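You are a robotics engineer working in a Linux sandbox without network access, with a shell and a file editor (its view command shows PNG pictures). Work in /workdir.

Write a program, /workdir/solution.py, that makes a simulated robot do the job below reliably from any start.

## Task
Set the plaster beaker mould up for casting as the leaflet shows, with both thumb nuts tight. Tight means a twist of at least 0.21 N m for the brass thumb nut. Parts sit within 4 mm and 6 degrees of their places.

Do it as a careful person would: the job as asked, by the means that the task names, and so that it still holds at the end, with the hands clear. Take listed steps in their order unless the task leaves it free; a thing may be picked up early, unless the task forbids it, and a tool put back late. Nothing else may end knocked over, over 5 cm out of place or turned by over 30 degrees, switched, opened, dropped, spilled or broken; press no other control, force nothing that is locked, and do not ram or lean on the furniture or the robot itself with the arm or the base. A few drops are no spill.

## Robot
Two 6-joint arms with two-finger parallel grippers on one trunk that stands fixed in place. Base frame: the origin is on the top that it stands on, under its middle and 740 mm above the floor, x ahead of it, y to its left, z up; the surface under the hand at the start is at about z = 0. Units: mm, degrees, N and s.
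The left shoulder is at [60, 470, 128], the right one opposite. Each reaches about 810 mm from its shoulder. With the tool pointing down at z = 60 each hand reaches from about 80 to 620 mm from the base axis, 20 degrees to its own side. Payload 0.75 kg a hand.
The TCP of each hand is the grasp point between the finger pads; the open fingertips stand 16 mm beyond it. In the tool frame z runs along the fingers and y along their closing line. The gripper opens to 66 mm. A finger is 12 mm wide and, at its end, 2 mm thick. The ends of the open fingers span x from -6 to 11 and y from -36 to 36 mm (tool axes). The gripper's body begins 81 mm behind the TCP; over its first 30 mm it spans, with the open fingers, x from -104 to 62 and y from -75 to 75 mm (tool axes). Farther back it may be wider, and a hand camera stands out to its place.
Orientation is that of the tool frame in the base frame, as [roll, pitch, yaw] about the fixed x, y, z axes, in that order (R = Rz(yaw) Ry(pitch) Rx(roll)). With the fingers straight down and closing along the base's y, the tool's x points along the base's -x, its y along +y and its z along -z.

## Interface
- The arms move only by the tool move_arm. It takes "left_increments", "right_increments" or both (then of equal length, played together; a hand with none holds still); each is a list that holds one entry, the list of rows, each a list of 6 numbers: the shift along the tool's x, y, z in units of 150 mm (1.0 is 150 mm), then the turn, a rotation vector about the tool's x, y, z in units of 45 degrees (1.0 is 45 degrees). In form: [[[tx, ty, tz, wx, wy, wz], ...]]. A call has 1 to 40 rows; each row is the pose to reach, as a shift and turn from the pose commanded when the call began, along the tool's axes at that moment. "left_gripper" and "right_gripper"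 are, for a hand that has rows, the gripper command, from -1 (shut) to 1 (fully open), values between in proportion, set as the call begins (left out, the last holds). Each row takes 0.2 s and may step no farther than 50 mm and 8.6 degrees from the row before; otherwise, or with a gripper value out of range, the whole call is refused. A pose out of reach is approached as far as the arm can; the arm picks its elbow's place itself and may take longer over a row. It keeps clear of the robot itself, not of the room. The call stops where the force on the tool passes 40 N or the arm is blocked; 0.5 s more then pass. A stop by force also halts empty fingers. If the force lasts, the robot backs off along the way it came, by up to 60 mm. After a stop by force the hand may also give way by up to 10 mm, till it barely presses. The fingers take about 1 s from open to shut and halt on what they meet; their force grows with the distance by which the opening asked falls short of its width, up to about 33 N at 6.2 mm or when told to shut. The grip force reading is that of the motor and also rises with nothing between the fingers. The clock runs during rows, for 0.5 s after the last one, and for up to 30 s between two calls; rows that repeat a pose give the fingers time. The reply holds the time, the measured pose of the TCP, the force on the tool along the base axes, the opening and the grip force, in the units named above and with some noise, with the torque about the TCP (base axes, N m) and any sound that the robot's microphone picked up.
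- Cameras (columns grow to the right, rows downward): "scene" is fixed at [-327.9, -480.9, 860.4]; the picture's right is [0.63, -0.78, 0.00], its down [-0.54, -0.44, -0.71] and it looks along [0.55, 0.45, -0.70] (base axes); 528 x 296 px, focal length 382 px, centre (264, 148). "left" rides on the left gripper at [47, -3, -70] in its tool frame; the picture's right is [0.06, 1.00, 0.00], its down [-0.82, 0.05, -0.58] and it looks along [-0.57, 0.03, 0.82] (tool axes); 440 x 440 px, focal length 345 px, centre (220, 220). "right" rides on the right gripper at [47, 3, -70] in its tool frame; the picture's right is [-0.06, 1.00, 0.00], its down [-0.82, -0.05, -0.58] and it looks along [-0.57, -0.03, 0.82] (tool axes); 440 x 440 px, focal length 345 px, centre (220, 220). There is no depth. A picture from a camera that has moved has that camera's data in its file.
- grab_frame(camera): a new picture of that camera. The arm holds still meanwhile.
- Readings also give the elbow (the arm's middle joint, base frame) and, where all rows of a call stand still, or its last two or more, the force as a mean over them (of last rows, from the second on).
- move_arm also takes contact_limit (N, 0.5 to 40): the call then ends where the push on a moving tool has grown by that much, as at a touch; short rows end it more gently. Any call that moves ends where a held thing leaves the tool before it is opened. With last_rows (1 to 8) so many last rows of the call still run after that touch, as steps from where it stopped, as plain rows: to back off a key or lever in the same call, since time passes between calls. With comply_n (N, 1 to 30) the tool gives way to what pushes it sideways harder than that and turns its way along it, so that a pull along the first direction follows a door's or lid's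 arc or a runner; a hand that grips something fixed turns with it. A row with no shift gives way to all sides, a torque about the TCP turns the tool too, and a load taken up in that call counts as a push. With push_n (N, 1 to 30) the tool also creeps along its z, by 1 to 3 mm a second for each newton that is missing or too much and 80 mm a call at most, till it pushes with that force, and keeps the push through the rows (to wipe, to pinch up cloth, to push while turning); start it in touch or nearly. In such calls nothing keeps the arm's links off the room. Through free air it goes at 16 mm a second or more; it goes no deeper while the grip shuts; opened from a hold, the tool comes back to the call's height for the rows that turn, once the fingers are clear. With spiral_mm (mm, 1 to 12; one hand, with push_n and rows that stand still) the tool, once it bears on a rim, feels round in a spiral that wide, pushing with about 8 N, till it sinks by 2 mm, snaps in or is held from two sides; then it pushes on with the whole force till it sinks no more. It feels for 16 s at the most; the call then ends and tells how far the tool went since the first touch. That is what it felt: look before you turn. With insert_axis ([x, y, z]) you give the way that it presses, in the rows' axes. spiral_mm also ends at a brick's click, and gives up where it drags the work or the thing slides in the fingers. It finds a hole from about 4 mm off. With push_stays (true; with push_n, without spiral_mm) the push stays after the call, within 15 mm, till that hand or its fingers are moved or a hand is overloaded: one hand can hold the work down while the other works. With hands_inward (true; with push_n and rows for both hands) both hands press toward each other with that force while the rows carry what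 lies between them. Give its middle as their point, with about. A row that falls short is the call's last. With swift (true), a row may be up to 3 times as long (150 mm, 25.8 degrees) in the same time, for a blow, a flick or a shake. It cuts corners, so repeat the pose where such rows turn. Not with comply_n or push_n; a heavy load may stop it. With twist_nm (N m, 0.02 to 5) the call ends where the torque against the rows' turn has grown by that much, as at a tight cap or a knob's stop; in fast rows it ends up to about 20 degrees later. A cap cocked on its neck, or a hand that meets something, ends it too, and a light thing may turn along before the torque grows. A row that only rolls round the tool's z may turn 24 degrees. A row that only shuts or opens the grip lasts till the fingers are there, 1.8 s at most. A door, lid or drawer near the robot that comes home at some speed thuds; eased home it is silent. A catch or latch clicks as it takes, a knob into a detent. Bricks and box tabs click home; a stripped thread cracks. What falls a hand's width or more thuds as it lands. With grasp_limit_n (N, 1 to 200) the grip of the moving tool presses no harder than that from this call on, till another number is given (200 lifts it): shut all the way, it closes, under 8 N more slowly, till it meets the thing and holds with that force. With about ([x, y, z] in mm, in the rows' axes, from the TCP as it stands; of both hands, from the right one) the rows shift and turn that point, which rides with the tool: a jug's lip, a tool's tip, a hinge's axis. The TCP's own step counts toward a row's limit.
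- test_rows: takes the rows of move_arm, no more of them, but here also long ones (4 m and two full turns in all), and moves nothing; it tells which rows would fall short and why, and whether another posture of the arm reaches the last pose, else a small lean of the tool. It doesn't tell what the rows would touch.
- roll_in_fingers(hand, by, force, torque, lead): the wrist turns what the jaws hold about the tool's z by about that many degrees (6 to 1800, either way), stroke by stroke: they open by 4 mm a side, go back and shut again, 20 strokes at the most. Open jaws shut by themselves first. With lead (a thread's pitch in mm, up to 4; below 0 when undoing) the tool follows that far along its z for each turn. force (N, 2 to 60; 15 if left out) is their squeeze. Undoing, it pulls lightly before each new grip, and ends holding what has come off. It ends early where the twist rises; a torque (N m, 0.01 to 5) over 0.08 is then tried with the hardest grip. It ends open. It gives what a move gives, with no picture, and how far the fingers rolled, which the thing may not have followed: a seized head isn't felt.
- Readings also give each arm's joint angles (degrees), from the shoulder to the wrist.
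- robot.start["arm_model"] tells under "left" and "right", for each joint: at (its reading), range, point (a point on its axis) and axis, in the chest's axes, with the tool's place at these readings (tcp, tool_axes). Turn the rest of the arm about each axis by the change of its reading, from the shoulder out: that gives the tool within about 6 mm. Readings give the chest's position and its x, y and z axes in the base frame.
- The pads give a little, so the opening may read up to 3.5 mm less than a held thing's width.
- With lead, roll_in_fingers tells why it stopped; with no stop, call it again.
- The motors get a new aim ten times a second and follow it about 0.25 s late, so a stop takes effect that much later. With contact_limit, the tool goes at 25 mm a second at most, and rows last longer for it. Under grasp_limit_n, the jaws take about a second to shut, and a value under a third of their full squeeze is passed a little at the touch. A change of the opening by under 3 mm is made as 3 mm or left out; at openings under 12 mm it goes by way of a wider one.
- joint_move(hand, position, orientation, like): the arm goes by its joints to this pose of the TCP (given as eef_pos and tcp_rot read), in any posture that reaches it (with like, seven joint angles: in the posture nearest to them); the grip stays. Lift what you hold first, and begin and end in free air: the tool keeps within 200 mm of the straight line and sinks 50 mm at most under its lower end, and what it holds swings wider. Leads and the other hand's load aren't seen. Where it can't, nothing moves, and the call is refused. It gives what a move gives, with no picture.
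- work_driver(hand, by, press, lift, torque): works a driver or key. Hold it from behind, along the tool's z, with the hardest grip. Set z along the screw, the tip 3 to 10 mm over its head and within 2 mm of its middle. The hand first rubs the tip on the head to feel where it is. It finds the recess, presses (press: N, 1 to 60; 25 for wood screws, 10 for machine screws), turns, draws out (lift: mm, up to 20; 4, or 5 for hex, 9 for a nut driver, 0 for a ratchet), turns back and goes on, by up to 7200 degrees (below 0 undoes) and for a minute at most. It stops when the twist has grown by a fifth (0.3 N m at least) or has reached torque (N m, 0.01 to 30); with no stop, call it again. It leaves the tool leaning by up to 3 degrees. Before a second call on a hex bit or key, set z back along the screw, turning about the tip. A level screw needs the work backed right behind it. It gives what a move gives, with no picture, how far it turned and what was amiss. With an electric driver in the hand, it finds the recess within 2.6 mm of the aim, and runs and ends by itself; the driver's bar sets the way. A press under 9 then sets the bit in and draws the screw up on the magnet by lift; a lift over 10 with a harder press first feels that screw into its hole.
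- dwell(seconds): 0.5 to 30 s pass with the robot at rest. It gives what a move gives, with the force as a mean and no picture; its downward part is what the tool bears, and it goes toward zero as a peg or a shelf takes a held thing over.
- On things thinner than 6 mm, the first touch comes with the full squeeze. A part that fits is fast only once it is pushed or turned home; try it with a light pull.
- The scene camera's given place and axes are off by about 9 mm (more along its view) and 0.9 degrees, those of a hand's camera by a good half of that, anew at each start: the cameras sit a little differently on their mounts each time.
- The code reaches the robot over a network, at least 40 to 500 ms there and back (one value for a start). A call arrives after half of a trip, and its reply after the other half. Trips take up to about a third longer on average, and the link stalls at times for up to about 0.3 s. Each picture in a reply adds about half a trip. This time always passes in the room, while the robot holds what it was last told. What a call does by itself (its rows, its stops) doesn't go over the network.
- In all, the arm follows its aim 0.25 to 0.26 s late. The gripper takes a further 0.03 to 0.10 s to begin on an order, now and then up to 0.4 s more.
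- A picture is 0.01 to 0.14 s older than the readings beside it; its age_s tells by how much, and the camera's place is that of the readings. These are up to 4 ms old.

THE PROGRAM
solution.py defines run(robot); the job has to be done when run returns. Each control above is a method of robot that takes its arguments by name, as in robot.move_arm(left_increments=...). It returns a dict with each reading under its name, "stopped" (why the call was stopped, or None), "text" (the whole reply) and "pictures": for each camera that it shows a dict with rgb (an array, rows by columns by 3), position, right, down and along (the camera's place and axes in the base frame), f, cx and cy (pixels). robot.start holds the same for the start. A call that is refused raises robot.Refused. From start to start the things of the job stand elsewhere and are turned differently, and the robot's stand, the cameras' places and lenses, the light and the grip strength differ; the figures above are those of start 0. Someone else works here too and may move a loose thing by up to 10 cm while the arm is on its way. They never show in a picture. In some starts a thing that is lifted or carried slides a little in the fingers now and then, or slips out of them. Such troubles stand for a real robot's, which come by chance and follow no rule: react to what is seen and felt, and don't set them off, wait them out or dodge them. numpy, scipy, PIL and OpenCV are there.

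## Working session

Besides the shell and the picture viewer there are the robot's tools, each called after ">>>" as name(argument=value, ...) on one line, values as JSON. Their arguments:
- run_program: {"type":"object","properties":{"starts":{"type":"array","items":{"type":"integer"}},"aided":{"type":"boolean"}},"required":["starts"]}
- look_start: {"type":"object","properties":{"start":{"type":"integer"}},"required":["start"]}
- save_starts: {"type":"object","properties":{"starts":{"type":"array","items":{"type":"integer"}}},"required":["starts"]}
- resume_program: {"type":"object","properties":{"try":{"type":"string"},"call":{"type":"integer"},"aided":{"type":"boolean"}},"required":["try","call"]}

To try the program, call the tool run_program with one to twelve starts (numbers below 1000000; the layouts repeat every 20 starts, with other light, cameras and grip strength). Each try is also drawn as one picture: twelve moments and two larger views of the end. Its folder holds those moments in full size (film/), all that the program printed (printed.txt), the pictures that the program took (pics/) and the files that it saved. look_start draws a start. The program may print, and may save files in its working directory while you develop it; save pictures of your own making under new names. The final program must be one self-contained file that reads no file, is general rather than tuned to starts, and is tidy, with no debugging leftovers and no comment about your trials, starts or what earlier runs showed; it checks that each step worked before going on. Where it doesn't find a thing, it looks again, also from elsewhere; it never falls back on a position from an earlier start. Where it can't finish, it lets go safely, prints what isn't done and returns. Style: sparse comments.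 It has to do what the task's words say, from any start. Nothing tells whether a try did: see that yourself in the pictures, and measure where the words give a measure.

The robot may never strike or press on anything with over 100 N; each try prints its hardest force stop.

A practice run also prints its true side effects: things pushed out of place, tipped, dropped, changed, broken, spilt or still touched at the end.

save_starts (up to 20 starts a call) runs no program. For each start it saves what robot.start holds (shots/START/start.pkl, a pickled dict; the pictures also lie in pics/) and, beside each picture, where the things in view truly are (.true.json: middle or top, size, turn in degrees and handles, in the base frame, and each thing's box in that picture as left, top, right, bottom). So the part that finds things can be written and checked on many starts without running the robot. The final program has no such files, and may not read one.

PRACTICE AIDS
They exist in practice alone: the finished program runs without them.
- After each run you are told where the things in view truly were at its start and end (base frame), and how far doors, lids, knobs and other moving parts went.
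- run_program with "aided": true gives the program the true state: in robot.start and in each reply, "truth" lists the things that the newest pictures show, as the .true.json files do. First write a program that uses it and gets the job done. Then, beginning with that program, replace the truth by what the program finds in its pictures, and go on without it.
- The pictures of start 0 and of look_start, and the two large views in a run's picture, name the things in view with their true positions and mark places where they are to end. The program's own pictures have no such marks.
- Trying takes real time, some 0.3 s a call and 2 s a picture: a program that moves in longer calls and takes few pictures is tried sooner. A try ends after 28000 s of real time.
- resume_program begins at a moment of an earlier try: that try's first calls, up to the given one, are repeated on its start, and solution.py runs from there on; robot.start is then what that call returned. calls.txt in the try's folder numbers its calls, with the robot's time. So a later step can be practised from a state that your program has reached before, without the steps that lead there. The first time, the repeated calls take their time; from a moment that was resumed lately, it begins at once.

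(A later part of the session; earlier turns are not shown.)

View /workdir/v/a.png

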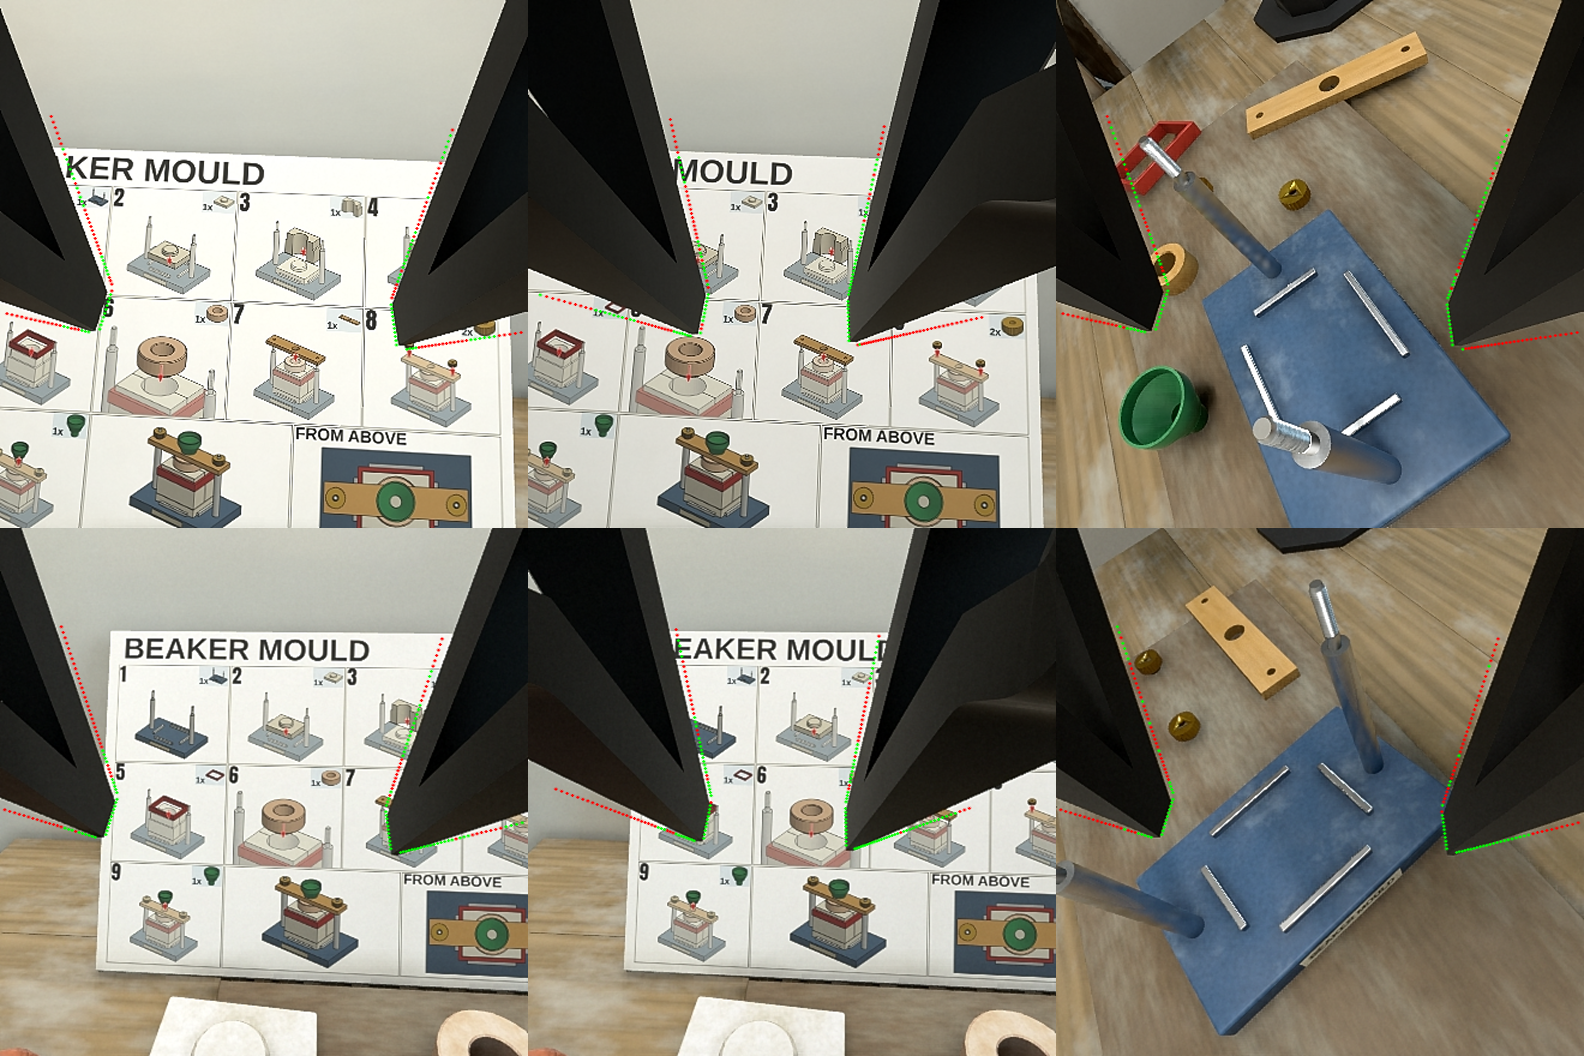

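```bash
cd /workdir && ls -la . src dev runs && cat src/a_geometry.py src/b_shapes.py
```

```text
.:
total 48
drwxr-xr-x  9 agent agent 4096 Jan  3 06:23 .
drwxr-xr-x 22 root  root  4096 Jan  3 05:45 ..
drwxr-xr-x  2 agent agent 4096 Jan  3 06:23 dev
drwxr-xr-x  2 agent agent 4096 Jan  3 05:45 pics
drwxr-xr-x 11 agent agent 4096 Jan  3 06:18 runs
drwxr-xr-x 22 agent agent 4096 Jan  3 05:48 shots
-rw-r--r--  1 agent agent 4883 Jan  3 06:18 solution.py
drwxr-xr-x  2 agent agent 4096 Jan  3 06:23 src
drwxr-xr-x  3 agent agent 4096 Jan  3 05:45 start0
drwxr-xr-x  2 agent agent 4096 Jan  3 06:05 v

dev:
total 36
drwxr-xr-x 2 agent agent  4096 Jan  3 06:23 .
drwxr-xr-x 9 agent agent  4096 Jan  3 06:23 ..
-rw-r--r-- 1 agent agent  2601 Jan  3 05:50 base0.py
-rw-r--r-- 1 agent agent  3486 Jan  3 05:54 base1.py
-rw-r--r-- 1 agent agent 10254 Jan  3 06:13 fit0.py
-rw-r--r-- 1 agent agent  1363 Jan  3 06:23 lib.py
-rw-r--r-- 1 agent agent  1014 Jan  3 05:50 mont.py

runs:
total 44
drwxr-xr-x 11 agent agent 4096 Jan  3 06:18 .
drwxr-xr-x  9 agent agent 4096 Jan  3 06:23 ..
drwxr-xr-x  4 agent agent 4096 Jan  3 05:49 003_start0
drwxr-xr-x  4 agent agent 4096 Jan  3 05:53 004_start0
drwxr-xr-x  4 agent agent 4096 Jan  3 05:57 005_start0
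drwxr-xr-x  4 agent agent 4096 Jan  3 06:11 006_start0
drwxr-xr-x  4 agent agent 4096 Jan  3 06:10 006_start3
drwxr-xr-x  4 agent agent 4096 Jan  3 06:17 007_start0
drwxr-xr-x  4 agent agent 4096 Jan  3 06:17 007_start1
drwxr-xr-x  4 agent agent 4096 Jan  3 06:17 007_start2
drwxr-xr-x  4 agent agent 4096 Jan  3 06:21 008_start0

src:
total 36
drwxr-xr-x 2 agent agent 4096 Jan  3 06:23 .
drwxr-xr-x 9 agent agent 4096 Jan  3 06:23 ..
-rw-r--r-- 1 agent agent 1957 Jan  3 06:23 a_geometry.py
-rw-r--r-- 1 agent agent 6078 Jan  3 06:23 b_shapes.py
-rw-r--r-- 1 agent agent 8786 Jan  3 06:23 c_vision.py
-rw-r--r-- 1 agent agent 4025 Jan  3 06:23 d_arm.py
"""Sets the plaster beaker mould up in the leaflet's order. Units: mm, degrees, N, N m."""
from functools import cached_property
from itertools import product

import cv2
import numpy as np
from numpy.linalg import inv, norm
from scipy.spatial.transform import Rotation

UP = np.array([0.0, 0.0, 1.0])


class Trouble(Exception):
    """A step did not work."""


# ---------------------------------------------------------------- poses

def pose(position=(0, 0, 0), turn=(0, 0, 0)):
    position, turn = np.broadcast_arrays(np.array(position, float), np.radians(turn))
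    T = np.zeros(position.shape[:-1] + (4, 4))
    T[..., :3, :3] = Rotation.from_rotvec(turn.reshape(-1, 3).copy()).as_matrix().reshape(turn.shape + (3,))
    T[..., :3, 3] = position
    T[..., 3, 3] = 1
    return T


def spin(axis, degrees):
    a = np.radians(degrees)
    i, j = (axis + 1) % 3, (axis + 2) % 3
    T = np.zeros(np.shape(a) + (4, 4))
    T[..., axis, axis] = T[..., 3, 3] = 1
    T[..., i, i] = T[..., j, j] = np.cos(a)
    T[..., j, i], T[..., i, j] = np.sin(a), -np.sin(a)
    return T


def nudge(x):
    x = np.asarray(x, float)
    return pose(x[..., :3], x[..., 3:])


def between(A, B):
    """The shift and turn that take pose A to pose B, in A's axes."""
    D = inv(A) @ B
    turn = Rotation.from_matrix(D[..., :3, :3].reshape(-1, 3, 3)).as_rotvec(degrees=True)
    return np.concatenate([D[..., :3, 3], turn.reshape(D.shape[:-2] + (3,))], -1)


def apply(T, points):
    return np.asarray(points) @ np.swapaxes(T[..., :3, :3], -1, -2) + T[..., None, :3, 3]


def point(T, p):
    return T[..., :3, :3] @ np.asarray(p, float) + T[..., :3, 3]


def raised(T, height):
    return pose((0, 0, height)) @ T


def unit(v):
    return v / (norm(v, axis=-1, keepdims=True) + 1e-9)


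def heading(T):
    return np.degrees(np.arctan2(T[..., 1, 0], T[..., 0, 0]))


def tilt(T):
    return np.degrees(np.arccos(np.clip(T[..., 2, 2], -1, 1)))


DOWN = spin(1, 180)


# ---------------------------------------------------------------- shapes

class Box:
    def __init__(self, x, y, z):
        self.lo, self.hi = np.array([sorted(s) if np.ndim(s) else (-s, s) for s in (x, y, z)], float).T

    def distance(self, p):
        d = np.maximum(self.lo - p, p - self.hi)
        return norm(np.maximum(d, 0), axis=-1) + np.minimum(d.max(-1), 0)

    def crossing(self, p, ray, inset):
        a, b = (self.lo + inset - p) / (ray + 1e-12), (self.hi - inset - p) / (ray + 1e-12)
        return np.minimum(a, b).max(-1), np.maximum(a, b).min(-1)

    def edges(self):
        corners = np.array(list(product(*zip(self.lo, self.hi))))
        return [line(corners[i], corners[i | bit]) for i in range(8) for bit in (1, 2, 4) if not i & bit]

    def outline(self, eye):
        return []


class Round:
    """An upright cylinder, or a cone if the radius at the top is given."""

    def __init__(self, radius, z, x=0.0, top=None):
        self.r0, self.r1 = radius, radius if top is None else top
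        self.z0, self.z1 = z
        self.x = x
        wide = max(self.r0, self.r1)
        self.lo, self.hi = np.array([x - wide, -wide, self.z0]), np.array([x + wide, wide, self.z1])

    def radius(self, z):
        return self.r0 + (self.r1 - self.r0) * (z - self.z0) / (self.z1 - self.z0)

    def distance(self, p):
        z = p[..., 2]
        a = np.hypot(p[..., 0] - self.x, p[..., 1]) - self.radius(np.clip(z, self.z0, self.z1))
        b = np.maximum(self.z0 - z, z - self.z1)
        return np.hypot(np.maximum(a, 0), np.maximum(b, 0)) + np.minimum(np.maximum(a, b), 0)

    def crossing(self, p, ray, inset):
        o, d = p[:, :2] - (self.x, 0), ray[:, :2]
        dd = (d * d).sum(1) + 1e-12
        middle = -(o * d).sum(1) / dd
        half = np.sqrt(np.maximum(middle ** 2 - ((o * o).sum(1) - (min(self.r0, self.r1) - inset) ** 2) / dd, 0))
        a, b = (np.array([[self.z0 + inset], [self.z1 - inset]]) - p[:, 2]) / (ray[:, 2] + 1e-12)
        return np.maximum(middle - half, np.minimum(a, b)), np.minimum(middle + half, np.maximum(a, b))

    def edges(self):
        return [circle(self.r0, self.z0, self.x), circle(self.r1, self.z1, self.x)]

    def outline(self, eye):
        c = self.radius(eye[2]) / (np.hypot(eye[0] - self.x, eye[1]) + 1e-9)
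        if abs(c) >= 1:
            return []
        sides = np.arctan2(eye[1], eye[0] - self.x) + np.arccos(c) * np.array([-1, 1])
        return [line(*[(self.x + r * np.cos(a), r * np.sin(a), z) for r, z in ((self.r0, self.z0), (self.r1, self.z1))])
                for a in sides]


def line(a, b, spacing=2.0):
    """Edge samples, as rows of position and direction."""
    a, b = np.array(a, float), np.array(b, float)
    n = int(np.clip(norm(b - a) / spacing, 2, 80))
    along = np.arange(1, n)[:, None] / n
    return np.hstack([a + along * (b - a), np.tile(unit(b - a), (n - 1, 1))])


def circle(radius, z, x=0.0):
    a = np.linspace(0, 2 * np.pi, int(max(24, 3.2 * radius)), endpoint=False) + 0.05
    return np.c_[x + radius * np.cos(a), radius * np.sin(a), z + 0 * a, -np.sin(a), np.cos(a), 0 * a]


class Shape:
    def __init__(self, colour, solids, holes=(), lines=()):
        self.colour, self.solids, self.holes = colour, solids, holes
        self.lo, self.hi = np.min([s.lo for s in solids], 0), np.max([s.hi for s in solids], 0)
        self.middle, self.size = (self.lo + self.hi) / 2, norm(self.hi - self.lo)
        creases = np.vstack([e for s in [*solids, *holes] for e in s.edges()] + list(lines))
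        _, first = np.unique(creases[:, :3].round(1), axis=0, return_index=True)
        creases = creases[np.sort(first)]
        self.creases = creases[abs(self.distance(creases[:, :3])) < 0.05]

    def distance(self, p):
        d = np.min([s.distance(p) for s in self.solids], 0)
        for hole in self.holes:
            d = np.maximum(d, hole.r0 - np.hypot(p[..., 0] - hole.x, p[..., 1]) if isinstance(hole, Round)
                           else (hole.hi[:2] - abs(p[..., :2])).min(-1))
        return d

    def hides(self, p, eye, inset=0.3):
        ray, length = unit(eye - p), norm(eye - p, axis=1)
        gaps = [hole.crossing(p, ray, -inset) for hole in self.holes]
        hidden = np.zeros(len(p), bool)
        for solid in self.solids:
            a, b = solid.crossing(p, ray, inset)
            a, b = np.maximum(a, 0), np.minimum(b, length)
            hit = b > a
            for c, d in gaps:
                hit &= (c > a + 1e-6) | (d < b - 1e-6)
            hidden |= hit
        return hidden

    def edges(self, eye):
        edges = np.vstack([self.creases] + [e for s in self.solids for e in s.outline(eye)])
        return edges[~self.hides(edges[:, :3], eye)]


BOARD_TOP, STUD_X, STUD_TOP = 12.0, 88.0, 178.0
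SIDES = (-1, 1)

BOARD = Shape(None, [Box(160, 370, (0, BOARD_TOP))])
PLATE = Shape("blue", [Box(109.6, 69.6, (0, 19.8))]
              + [Box(39.6, (46.5 * s, 51.2 * s), (19.8, 27.6)) for s in SIDES]
              + [Box((56.5 * s, 61.2 * s), 29.6, (19.8, 27.6)) for s in SIDES])
BASE = Shape("blue", PLATE.solids + [Round(7.9, (19.8, 145), STUD_X * s) for s in SIDES]
             + [Round(3.9, (145, STUD_TOP - 0.8), STUD_X * s) for s in SIDES])
FOOT = Shape("white", [Box(54, 44, (0, 20)), Round(25, (20, 33), top=23)])
HALF = Shape("white", [Box(54, (0.3, 44), (0, 48)), Box(49, (0.3, 39), (48, 75))],
             [Round(26, (0, 75))], [line((26 * s, 0.3, 0), (26 * s, 0.3, 75)) for s in SIDES])
HOOP = Shape("red", [Box(56, 46, (0, 18))], [Box(50.2, 40.2, (0, 18))])
COLLAR = Shape("pink", [Round(24, (0, 10)), Round(35, (10, 32))], [Round(16, (0, 32))])
BAR = Shape("wood", [Box(105, 22, (0, 12))],
            [Round(12.3, (0, 12))] + [Round(4.7, (0, 12), STUD_X * s) for s in SIDES])
NUT = Shape("brass", [Round(9, (0, 6)), Round(14.6, (6, 17))], [Round(4, (0, 17))])
RING = Shape("wood", [Round(24, (0, 24))], [Round(13.3, (0, 24))])
FUNNEL = Shape("green", [Round(10, (0, 18)), Round(16, (18, 22)), Round(16, (22, 44), top=28), Round(28, (44, 54))],
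               lines=[circle(26, 54)])
```

```bash
cd /workdir && cat src/c_vision.py src/d_arm.py dev/lib.py dev/base1.py; cat /tmp/a.py
```

```text
# ---------------------------------------------------------------- pictures

DIRECTIONS = 8
FINGER_TIP = 16.0
# Outline of the finger on the +y side with the grip shut, in the tool frame.
FINGER_LINES = [((-4, 0, 16), (-16, 2.4, -24)), ((-4, 0, 16), (8, 0, 16)), ((8, 1.5, 16), (19, 14, -20))]


class Fingers:
    """The fingers' outline as the hand's own camera sees it."""

    def __init__(self, width):
        one = np.vstack([line(a, b, 1.0) for a, b in FINGER_LINES]) + (0, width / 2, 0, 0, 0, 0)
        self.lines = np.vstack([one, one * (1, -1, 1, 1, -1, 1)])
        self.middle = np.zeros(3)

    def edges(self, eye):
        return self.lines


def step(value, start, end):
    return np.clip((value - start) / (end - start), 0, 1)


class View:
    def __init__(self, arm, picture):
        self.arm, self.joints, self.width = arm, arm.joints, arm.width
        self.rgb = np.asarray(picture["rgb"], np.float32)
        self.focal, self.centre = picture["f"], np.array([picture["cx"], picture["cy"]]) - 0.5
        self.last = np.array(self.rgb.shape[1::-1]) - 1

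    @property
    def camera(self):
        return self.arm.camera(self.joints)

    def pixels(self, p):
        return p[..., :2] / np.maximum(p[..., 2:], 1) * self.focal + self.centre

    def index(self, pixels):
        u = np.clip(pixels + 0.5, 0, self.last).astype(np.intp)
        return u[..., 1], u[..., 0]

    @cached_property
    def frame(self):
        return np.pad(np.ones(self.last[::-1] - 5, bool), 3)

    @cached_property
    def free(self):
        """Pixels that the fingers don't cover."""
        covered = np.zeros(self.frame.shape, np.uint8)
        corners = np.vstack([np.reshape(FINGER_LINES, (-1, 3)), [(-22, 4, -42), (-22, 24, -42), (25, 21, -40)]])
        for side in SIDES:
            p = apply(inv(self.arm.mount()), (corners + (0, self.width / 2, 0)) * (1, side, 1))
            cv2.fillConvexPoly(covered, cv2.convexHull(self.pixels(p).round().astype(np.int32)), 1)
        return self.frame & (cv2.dilate(covered, np.ones((11, 11))) == 0)

    @cached_property
    def chamfer(self):
        """For each direction, the distance to the nearest edge that runs that way."""
        level = cv2.GaussianBlur(np.log(self.rgb + 20), (0, 0), 0.9)
        gx, gy = cv2.Sobel(level, -1, 1, 0) / 8, cv2.Sobel(level, -1, 0, 1) / 8
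        best = (gx * gx + gy * gy).argmax(2)[..., None]
        gx, gy = np.take_along_axis(gx, best, 2)[..., 0], np.take_along_axis(gy, best, 2)[..., 0]
        edge = (cv2.Canny(np.int16(gx * 2000), np.int16(gy * 2000), 50, 110, L2gradient=True) > 0) & self.free
        way = np.arctan2(gx, -gy) / np.pi * DIRECTIONS
        maps = []
        for k in range(DIRECTIONS):
            alike = abs((way - k + DIRECTIONS / 2) % DIRECTIONS - DIRECTIONS / 2) < 1
            maps.append(cv2.distanceTransform(np.uint8(~(edge & alike)), cv2.DIST_L2, 3))
        return np.uint8(np.minimum(maps, 60) * 4)

    def visible(self, shape, T, screens=(), most=260):
        """Edge samples of a shape at pose T that show; screens may hide them. All poses are in the camera's frame."""
        edges = shape.edges(inv(T)[:3, 3])
        p = apply(T, edges[:, :3])
        shown = (self.frame if isinstance(shape, Fingers) else self.free)[self.index(self.pixels(p))] & (p[:, 2] > 20)
        for other, where in screens:
            back = inv(where)
            shown[shown] = ~other.hides(apply(back, p[shown]), back[:3, 3], -0.7)
        edges = edges[shown]
        return edges[np.linspace(0, len(edges) - 1, min(most, len(edges))).astype(int)]

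    def closeness(self, edges, T, blur):
        """How near the picture's edges lie to the samples (0 to 1), for many poses T."""
        R = np.swapaxes(T[:, :3, :3], 1, 2).astype(np.float32)
        p, d = np.float32(edges[:, :3]) @ R + np.float32(T[:, None, :3, 3]), np.float32(edges[:, 3:]) @ R
        way = np.arctan2(d[..., 1] * p[..., 2] - p[..., 1] * d[..., 2], d[..., 0] * p[..., 2] - p[..., 0] * d[..., 2])
        at = self.index(self.pixels(p))
        gap = self.chamfer[(np.rint(way * (DIRECTIONS / np.pi)).astype(np.intp) % DIRECTIONS, *at)]
        worth = 1 / (1 + (np.arange(256, dtype=np.float32) / 4 / blur) ** 2)
        return np.where(self.free[at], worth[gap], 0.3).mean(1)

    def match(self, edges, T, reach):
        """For each sample, the picture's edge across it: place, normal and weight."""
        u = self.pixels(apply(T, edges[:, :3]))
        along = unit(self.pixels(apply(T, edges[:, :3] + 0.5 * edges[:, 3:])) - u)
        across = along[:, ::-1] * (-1, 1)
        s = np.arange(-reach - 1, reach + 1.1, 0.5)
        grid = u[:, None, None] + s[:, None, None] * across[:, None, None] \
            + np.arange(-2, 3)[:, None] * along[:, None, None]
        grid = np.float32(grid).reshape(len(u), -1, 2)
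        strip = cv2.remap(self.rgb, grid, None, cv2.INTER_CUBIC, borderMode=cv2.BORDER_REPLICATE)
        strip = strip.reshape(len(u), len(s), 5, 3).mean(2)
        slope = norm(strip[:, 2:] - strip[:, :-2], axis=2) / (strip.mean((1, 2))[:, None] + 30)
        a, b, c, s = slope[:, :-2], slope[:, 1:-1], slope[:, 2:], s[2:-2]
        merit = ((b >= c) & (b > a)) * 0.6 * np.tanh(b / 0.6) * np.exp(-1.2 * (s / reach) ** 2)
        at = np.arange(len(u)), merit.argmax(1)
        found = s[at[1]] + 0.5 * np.clip(0.5 * (a - c)[at] / ((a - 2 * b + c)[at] - 1e-9), -0.5, 0.5)
        return u + found[:, None] * across, across, step(merit[at], 0.025, 0.1)


class Sighting:
    """A shape's edges matched in one view."""

    def __init__(self, view, shape, T, reach, screens=()):
        self.view, self.reach = view, reach
        edges = view.visible(shape, T, screens)
        self.points, self.count = edges[:, :3], len(edges)
        self.place, self.across, self.weight = \
            view.match(edges, T, reach) if len(edges) else (np.zeros((0, 2)), np.zeros((0, 2)), np.zeros(0))

    def misses(self, T):
        p = apply(T, self.points)
        scale = np.maximum(1, 170 / np.maximum(p[:, 2], 20))
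        return ((self.view.pixels(p) - self.place) * self.across).sum(1), p, scale

    def support(self, T):
        miss, _, scale = self.misses(T)
        return float((self.weight * (abs(miss) < scale)).sum())

    def equations(self, T):
        """Normal equations for a nudge of T."""
        miss, p, scale = self.misses(T)
        slope = np.c_[self.across, -(self.across * p[:, :2]).sum(1) / p[:, 2]] * (self.view.focal / p[:, 2:])
        slope = slope @ T[:3, :3]
        J = np.hstack([slope, np.radians(np.cross(self.points, slope))])
        w = self.weight / (1 + (miss / np.maximum(0.45 * self.reach, 0.8 * scale)) ** 2) ** 2 / scale ** 2
        return J.T @ (J * w[:, None]), J.T @ (w * miss)


def adjust(terms, spread, x=None, reaches=(5, 3, 2, 2)):
    """Finds the x that lays all edges on the pictures. A term is (view, shape, pose in the camera for x, screens).

    Returns x and, for each term, the number of samples that lie on an edge and the number in view.
    """
    spread = np.array(spread, float)
    x = np.zeros(len(spread)) if x is None else np.array(x, float)
    probes = np.vstack([np.zeros(len(x)), np.eye(len(x)) * 0.01])
    for reach in reaches:
        seen = [Sighting(view, shape, where(x), reach, screens) for view, shape, where, screens in terms]
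        links = [between(T[0], T[1:]).T / 0.01 for T in (term[2](x + probes) for term in terms)]
        for _ in range(3):
            H, g = np.diag(spread ** -2), x / spread ** 2
            for sighting, term, link in zip(seen, terms, links):
                h, b = sighting.equations(term[2](x))
                H, g = H + link.T @ h @ link, g + link.T @ b
            x = x - np.linalg.solve(H, g)
    return x, np.array([s.support(t[2](x)) for s, t in zip(seen, terms)]), np.array([s.count for s in seen])


def explore(terms, spread, rounds=7, tries=260, seed=0):
    """A random search for the x near which adjust should begin."""
    spread = np.array(spread, float)
    random = np.random.default_rng(seed)
    best, cover = np.zeros(len(spread)), np.diag(spread ** 2)
    for k, blur in enumerate(np.geomspace(7, 1.5, rounds)):
        if k % 3 == 0:
            samples = [view.visible(shape, where(best), screens, 110) for view, shape, where, screens in terms]
        x = np.vstack([best, random.multivariate_normal(best, cover, tries, method="cholesky")])
        merit = -0.004 * ((x / spread) ** 2).sum(1)
        for (view, _, where, _), edges in zip(terms, samples):
            if len(edges):
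                merit += view.closeness(edges, where(x), blur) * len(edges) / sum(map(len, samples))
        elite = x[np.argsort(-merit)[:tries // 12]]
        best, cover = elite[0], 0.8 * np.cov(elite.T) + 0.08 * cover
    return best


# ---------------------------------------------------------------- arms

class Arm:
    """One arm's geometry. Joints are waist, shoulder, elbow, forearm roll, wrist and tool roll."""

    # Joint offsets, camera mount, sag of shoulder and elbow.
    ERROR_SPREAD = [1.5, 1, 1, 2.5, 2.5, 2.5, 4, 4, 5, 0.7, 0.7, 0.7, 0.4, 0.4]
    LOWEST = np.array([-150, -70, 28, -80, 15, -164])
    HIGHEST = np.array([150, 63, 160, 80, 118, 164])

    def __init__(self, side, start):
        self.side = side
        model = start["arm_model"][side]
        _, shoulder, _, elbow, _, wrist, _ = np.array(model["point"], float)
        self.shoulder = shoulder + start["chest position"]
        self.upper, self.fore, self.hand = norm(elbow - shoulder), norm(wrist - elbow), norm(model["tcp"] - wrist)
        self.crook = np.degrees(np.arccos(unit(elbow - shoulder)[2])) - model["at"][1]
        self.errors = np.zeros(len(self.ERROR_SPREAD))
        self.read(start)
        picture = start["pictures"][side]
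        axes = np.array([picture["right"], picture["down"], picture["along"]]).T
        self.given_mount = inv(self.forward(self.joints)) \
            @ pose(picture["position"], Rotation.from_matrix(axes).as_rotvec(degrees=True))

    def read(self, reply):
        side = self.side
        turn = Rotation.from_euler("xyz", reply[side + "_tcp_rot"], degrees=True).as_rotvec(degrees=True)
        self.joints = self.inverse(pose(reply[side + "_eef_pos"], turn))
        self.width = float(reply[side + "_width"])
        self.force = np.array(reply.get(side + "_mean force", reply[side + "_wrist_force"]), float)
        self.torque = np.array(reply[side + "_torque"], float)

    def links(self, q):
        q = np.moveaxis(np.asarray(q, float), -1, 0)
        waist = spin(2, q[0])
        elbow = self.shoulder + (waist @ spin(1, q[1] + self.crook))[..., :3, 2] * self.upper
        T = waist @ spin(1, q[1] + q[2])
        wrist = elbow + T[..., :3, 2] * self.fore
        T = T @ spin(2, q[3]) @ spin(1, q[4]) @ spin(2, q[5])
        T[..., :3, 3] = wrist + T[..., :3, 2] * self.hand
        return elbow, wrist, T

    def forward(self, q):
        return self.links(q)[2]

    def inverse(self, T):
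        w = T[..., :3, 3] - self.hand * T[..., :3, 2] - self.shoulder
        span = norm(w, axis=-1)
        waist = np.degrees(np.arctan2(w[..., 1], w[..., 0]))
        slant = np.arccos(w[..., 2] / span)
        upper, fore = (np.degrees(slant + s * np.arccos(np.clip((a * a + span ** 2 - b * b) / (2 * a * span), -1, 1)))
                       for s, a, b in ((-1, self.upper, self.fore), (1, self.fore, self.upper)))
        M = np.swapaxes(spin(2, waist) @ spin(1, fore), -1, -2) @ T
        hand = np.degrees([np.arctan2(M[..., 1, 2], M[..., 0, 2]), np.arccos(np.clip(M[..., 2, 2], -1, 1)),
                           np.arctan2(M[..., 2, 1], -M[..., 2, 0])])
        return np.stack([waist, upper - self.crook, fore - upper + self.crook, *hand], -1)

    def misreading(self, q, errors):
        upper, fore = np.sin(np.radians(q[..., 1] + self.crook)), np.sin(np.radians(q[..., 1] + q[..., 2]))
        return errors[..., :6] + (errors[..., 12] * (upper + 0.7 * fore - 1))[..., None] * np.eye(6)[1] \
            + (errors[..., 13] * (fore - 1))[..., None] * np.eye(6)[2]

    def mount(self, errors=None):
        return self.given_mount @ nudge((self.errors if errors is None else errors)[..., 6:12])

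    def tool(self, q=None, errors=None):
        """Where the tool truly is at the joint readings q."""
        q = self.joints if q is None else q
        return self.forward(q + self.misreading(q, self.errors if errors is None else errors))

    def camera(self, q, errors=None):
        return self.tool(q, errors) @ self.mount(errors)

    def solve(self, T):
        """The joint readings at which the tool truly is at T."""
        q = self.inverse(T)
        return q - self.misreading(q, self.errors)

    def reaches(self, q):
        return ((q >= self.LOWEST) & (q <= self.HIGHEST)).all(-1)


import glob,pickle,time,sys,json,os
os.environ.setdefault('OPENBLAS_NUM_THREADS','1')
for _f in sorted(glob.glob('/workdir/src/*.py')): exec(compile(open(_f).read(),_f,'exec'))
np.set_printoptions(suppress=True,linewidth=200,precision=2)
def draw(view,items,z=1.2,text='',crop=None):
    o=cv2.resize(np.ascontiguousarray(view.rgb[...,::-1].astype(np.uint8)),None,fx=z,fy=z,interpolation=cv2.INTER_CUBIC)
    for it in items:
        s=Sighting(view,it[0],it[1],2,it[2] if len(it)>2 else ())
        if not s.count: continue
        m,p,sc=s.misses(it[1])
        for u,g in zip(view.pixels(p),(abs(m)<sc)&(s.weight>.3)):
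            cv2.circle(o,tuple(np.round(((u+.5)*z-.5)*8).astype(int)),7,(0,255,0) if g else (0,0,255),-1,cv2.LINE_AA,3)
    o=o[::-1,::-1].copy()
    cv2.putText(o,text,(3,14),0,0.45,(0,255,255),1)
    return o
def mont(ims,c=4,f='/workdir/v/a.png'):
    ims=list(ims);c=min(c,len(ims))
    while len(ims)%c:ims.append(ims[0]*0)
    cv2.imwrite(f,np.vstack([np.hstack(ims[i:i+c]) for i in range(0,len(ims),c)]))
def oldviews(run,s):
    start=pickle.load(open(f'/workdir/shots/{s}/start.pkl','rb'));arms={h:Arm(h,start) for h in('left','right')};V=[]
    for r in pickle.load(open(f'/workdir/runs/{run}/log.pkl','rb'))[0]:
        a=arms[r['h']];a.read(r['read']);v=View(a,r['pictures'][r['h']]);v.tag=r['tag'];V.append(v)
    return arms,V
import numpy as np, pickle, cv2
from scipy.spatial.transform import Rotation as Ro
def T_(R,p):
    T=np.eye(4);T[:3,:3]=R;T[:3,3]=p;return T
def rv(v): return Ro.from_rotvec(v).as_matrix()
def Rz(a): return rv([0,0,np.radians(a)])
def Ry(a): return rv([0,np.radians(a),0])
def Rx(a): return rv([np.radians(a),0,0])
DOWN=np.diag([-1.,1,-1])
L1=305.85;A1=11.227;L2=300.;L3=199.74
SG={'left':-1,'right':1}
def fk(h,q):
    S=np.array([60,-470*SG[h],128.])
    R=Rz(q[0]);e=S+R@Ry(q[1]+A1)@[0,0,L1];R=R@Ry(q[1]+q[2]);w=e+R@[0,0,L2]
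    R=R@Rz(q[3])@Ry(q[4])@Rz(q[5]);return T_(R,w+R@[0,0,L3])
def ik(h,T,chk=True):
    sg=SG[h];S=np.array([60,-470*sg,128.])
    w=T[:3,3]-L3*T[:3,2]-S
    az=np.degrees(np.arctan2(w[1],w[0]));r=np.hypot(w[0],w[1]);d=np.linalg.norm(w)
    if chk and(d>L1+L2-8 or d<120 or r<60):return None
    d=min(d,L1+L2-.01)
    a=np.degrees(np.arctan2(r,w[2]))
    u=a-np.degrees(np.arccos((L1*L1+d*d-L2*L2)/(2*L1*d)));f=a+np.degrees(np.arccos((L2*L2+d*d-L1*L1)/(2*L2*d)))
    M=(Rz(az)@Ry(f)).T@T[:3,:3]
    q5,q6,q7=Ro.from_matrix(M).as_euler('ZYZ',degrees=True)
    q=np.array([az,u-A1,f-u+A1,q5,q6,q7])
    if chk and (q[1]>68 or q[2]>170 or abs(q5)>85 or q6>122 or q6<12 or abs(q7)>166):return None
    return q
class Bot:
    def __init__(s,robot):
        s.r=robot;s.last=robot.start;s.log=[];s.moves=[]
        s.cmd={h:s.pose(h) for h in SG}
        s.cam={}
        for h in s.cmd:
            p=robot.start['pictures'][h]
            s.cam[h]=np.linalg.inv(s.pose(h))@T_(np.array([p['right'],p['down'],p['along']]).T,p['position'])
    def pose(s,h): return T_(Ro.from_euler('xyz',s.last[h+'_tcp_rot'],degrees=True).as_matrix(),s.last[h+'_eef_pos'])
    def go(s,h,T,grip=None,step=35,hold=1,tag='',**kw):
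        q0=ik(h,s.cmd[h],False);q1=ik(h,T,False)
        n=int(max(1,np.ceil(np.linalg.norm(T[:3,3]-s.cmd[h][:3,3])/step)))
        while 1:
            P=[fk(h,q0+(q1-q0)*k/n) for k in range(n+1)]
            D=[np.linalg.inv(a)@b for a,b in zip(P,P[1:])]
            if all(np.linalg.norm(d[:3,3])<45 and Ro.from_matrix(d[:3,:3]).magnitude()<0.14 for d in D):break
            n+=1
        P=P[1:]+[P[-1]]*hold
        for i in range(0,len(P),20):
            rows=[]
            for M in P[i:i+20]:
                D=np.linalg.inv(s.cmd[h])@M
                rows.append(list(map(float,np.r_[D[:3,3]/150,np.degrees(Ro.from_matrix(D[:3,:3]).as_rotvec())/45])))
            a={h+'_increments':[rows]}
            if grip is not None:a[h+'_gripper']=grip
            s.last=s.r.move_arm(**a,**kw);s.cmd[h]=M
            s.moves.append(dict(h=h,cmd=M,read={k:v for k,v in s.last.items() if k!='truth'},tag=tag))
            if s.last['stopped'] or 'out of reach' in s.last['text']:
                print('STOP',tag,[l for l in s.last['text'].split('\n') if 'stop' in l or 'reach' in l]);s.cmd[h]=s.pose(h);return False
        return True
    def lookpose(s,h,R,target,d):
        C=T_(R,[0,0,0])@s.cam[h]
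        return T_(R,np.array(target,float)-C[:3,2]*d-C[:3,3])
    def snap(s,h,tag='',cam=None):
        r=s.r.grab_frame(camera=cam or h);r.update(read=s.last,tag=tag,cmd=s.cmd[h],h=h);s.log.append(r);return r
    def high(s,h,T,z=260):
        M=T.copy();M[2,3]=max(z,M[2,3]);w=M[:2,3]-[60,-470*SG[h]];ax=np.array([w[1],-w[0],0])/np.hypot(*w)
        for a in range(0,60,3):
            N=T_(rv(ax*np.radians(a))@M[:3,:3],M[:3,3])
            if ik(h,N) is not None:return N
    def save(s): pickle.dump((s.log,s.moves),open('log.pkl','wb'))
exec(open('/workdir/dev/lib.py').read())
from scipy.optimize import least_squares
X0=np.eye(4);X0[:3,:3]=Rotation.from_euler('ZYX',[86.55,0,-35.1],degrees=True).as_matrix();X0[:3,3]=[48.1,-3.66,-70.9]
D=[]
for run,s,W,p in [('006_start0',0,pose((325,25,12),(0,0,-90)),[-1.19,0.28,-0.01,1.79,-1.8,-1.82,-2.83,-0.24,2.33,0.17,-0.25,0.53]),('006_start3',3,pose((345,-37,12),(0,0,-170)),[0.92,0,0.32,-0.34,2.06,0.1,-1.19,-5.98,-1.4,-0.06,-0.65,0.79])]:
    arms,V=oldviews(run,s);a=arms['left'];a.given_mount=X0;a.errors[:12]=p
    B=[v for v in V if v.tag=='base']
    terms=[(v,BASE,lambda x,v=v:inv(a.camera(v.joints,x[...,:14]))@W@nudge(x[...,14:]),()) for v in B]
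    t=time.time();x,su,n=adjust(terms,Arm.ERROR_SPREAD+[.4,.4,.01,.01,.01,.4],np.r_[a.errors,np.zeros(6)],(6,4,3,2,2));print(x,(su/n).round(2),time.time()-t)
    a.errors=x[:14];print(between(np.eye(4),a.mount()))
    D.append((a,[v for v in V if v.tag=='fing' and v.arm is a][:4]+B[:2]))
    print([v.width for v in V if v.tag=='fing'])
pickle.dump([d[0].errors for d in D],open('/tmp/err6.pkl','wb'))
mont([draw(v,[(Fingers(v.width),inv(a.mount()))]) for a,vs in D for v in (vs[0],vs[2],vs[4])],3)
```

```bash
cd /workdir && ls runs/005_start0 runs/005_start0/pics | head -80; cat shots/0/pics/*scene.true.json | head -c 3000; ls shots/0 shots/0/pics
```

```text
runs/005_start0:
calls.txt
film
film.png
log.pkl
pics
printed.txt
solution.py

runs/005_start0/pics:
000_left.json
000_left.png
000_right.json
000_right.png
000_scene.json
000_scene.png
006_left.json
006_left.png
008_left.json
008_left.png
011_left.json
011_left.png
013_left.json
013_left.png
016_left.json
016_left.png
018_left.json
018_left.png
024_left.json
024_left.png
027_left.json
027_left.png
029_left.json
029_left.png
032_left.json
032_left.png
034_left.json
034_left.png
037_left.json
037_left.png
039_left.json
039_left.png
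042_left.json
042_left.png
047_left.json
047_left.png
049_left.json
049_left.png
052_left.json
052_left.png
054_left.json
054_left.png
057_left.json
057_left.png
062_left.json
062_left.png
064_left.json
064_left.png
066_left.json
066_left.png
072_left.json
072_left.png
074_left.json
074_left.png
077_left.json
077_left.png
079_left.json
079_left.png
082_left.json
082_left.png
084_left.json
084_left.png
093_right.json
093_right.png
095_right.json
095_right.png
098_right.json
098_right.png
100_right.json
100_right.png
{"time_s": 0.0, "things": [{"name": "mould clamp base", "centre": [325.0, 25.0, 101.0], "size": [220.0, 140.0, 178.0], "yaw": -90.0, "tilt": 0, "foot_top_z": [12.0, 190.0], "box": [230, 91, 315, 180]}, {"name": "plaster foot block", "centre": [410.0, 315.0, 29.0], "size": [109.0, 89.0, 33.0], "yaw": -90.0, "tilt": 0, "foot_top_z": [12.0, 45.0], "box": [201, 83, 241, 111]}, {"name": "plaster mould half", "centre": [269.0, 316.0, 50.0], "size": [108.0, 44.0, 75.0], "yaw": -22.0, "tilt": 0, "foot_top_z": [12.0, 87.0], "box": [172, 95, 210, 129]}, {"name": "plaster mould half", "centre": [133.0, 261.0, 45.0], "size": [108.0, 44.0, 75.0], "yaw": -57.0, "tilt": 9, "foot_top_z": [0.0, 89.0], "box": [148, 130, 192, 156]}, {"name": "mould hoop", "centre": [389.0, -351.0, 20.0], "size": [112.0, 92.0, 18.0], "yaw": 28.0, "tilt": 10, "foot_top_z": [0.0, 40.0], "box": [380, 175, 412, 220]}, {"name": "plaster pouring collar", "centre": [382.0, 199.0, 28.0], "size": [70.0, 67.0, 32.0], "yaw": -144.0, "tilt": 0, "foot_top_z": [12.0, 44.0], "box": [230, 103, 246, 122]}, {"name": "wooden clamp bar", "centre": [167.0, -244.0, 18.0], "size": [210.0, 44.0, 12.0], "yaw": -21.0, "tilt": 0, "foot_top_z": [12.0, 24.0], "box": [278, 207, 357, 259]}, {"name": "slip funnel", "centre": [443.0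, -2.0, 39.0], "size": [56.0, 53.0, 54.0], "yaw": -104.0, "tilt": 0, "foot_top_z": [12.0, 66.0], "box": [293, 114, 312, 135]}, {"name": "brass thumb nut", "centre": [272.0, -133.0, 21.0], "size": [30.0, 30.0, 17.0], "yaw": -13.0, "tilt": 0, "foot_top_z": [12.0, 29.0], "box": [300, 178, 311, 189]}, {"name": "brass thumb nut", "centre": [354.0, -227.0, 21.0], "size": [30.0, 30.0, 17.0], "yaw": -152.0, "tilt": 0, "foot_top_z": [12.0, 29.0], "box": [345, 176, 356, 187]}, {"name": "mould board", "centre": [325.0, 25.0, 6.0], "size": [740.0, 320.0, 12.0], "yaw": -90.0, "tilt": 0, "foot_top_z": [0.0, 12.0], "box": [152, 81, 403, 258]}, {"name": "wooden funnel ring", "centre": [415.0, -150.0, 24.0], "size": [48.0, 46.0, 24.0], "yaw": -90.0, "tilt": 0, "foot_top_z": [12.0, 36.0], "box": [329, 148, 346, 165]}, {"name": "mould leaflet", "centre": [591.0, 320.0, 133.0], "size": [420.0, 193.0, 265.0], "yaw": -90.0, "tilt": 0, "foot_top_z": [0.0, 265.0], "box": [196, 0, 315, 113]}]}shots/0:
pics
start.pkl

shots/0/pics:
000_left.json
000_left.png
000_left.true.json
000_right.json
000_right.png
000_right.true.json
000_scene.json
000_scene.png
000_scene.true.json
```

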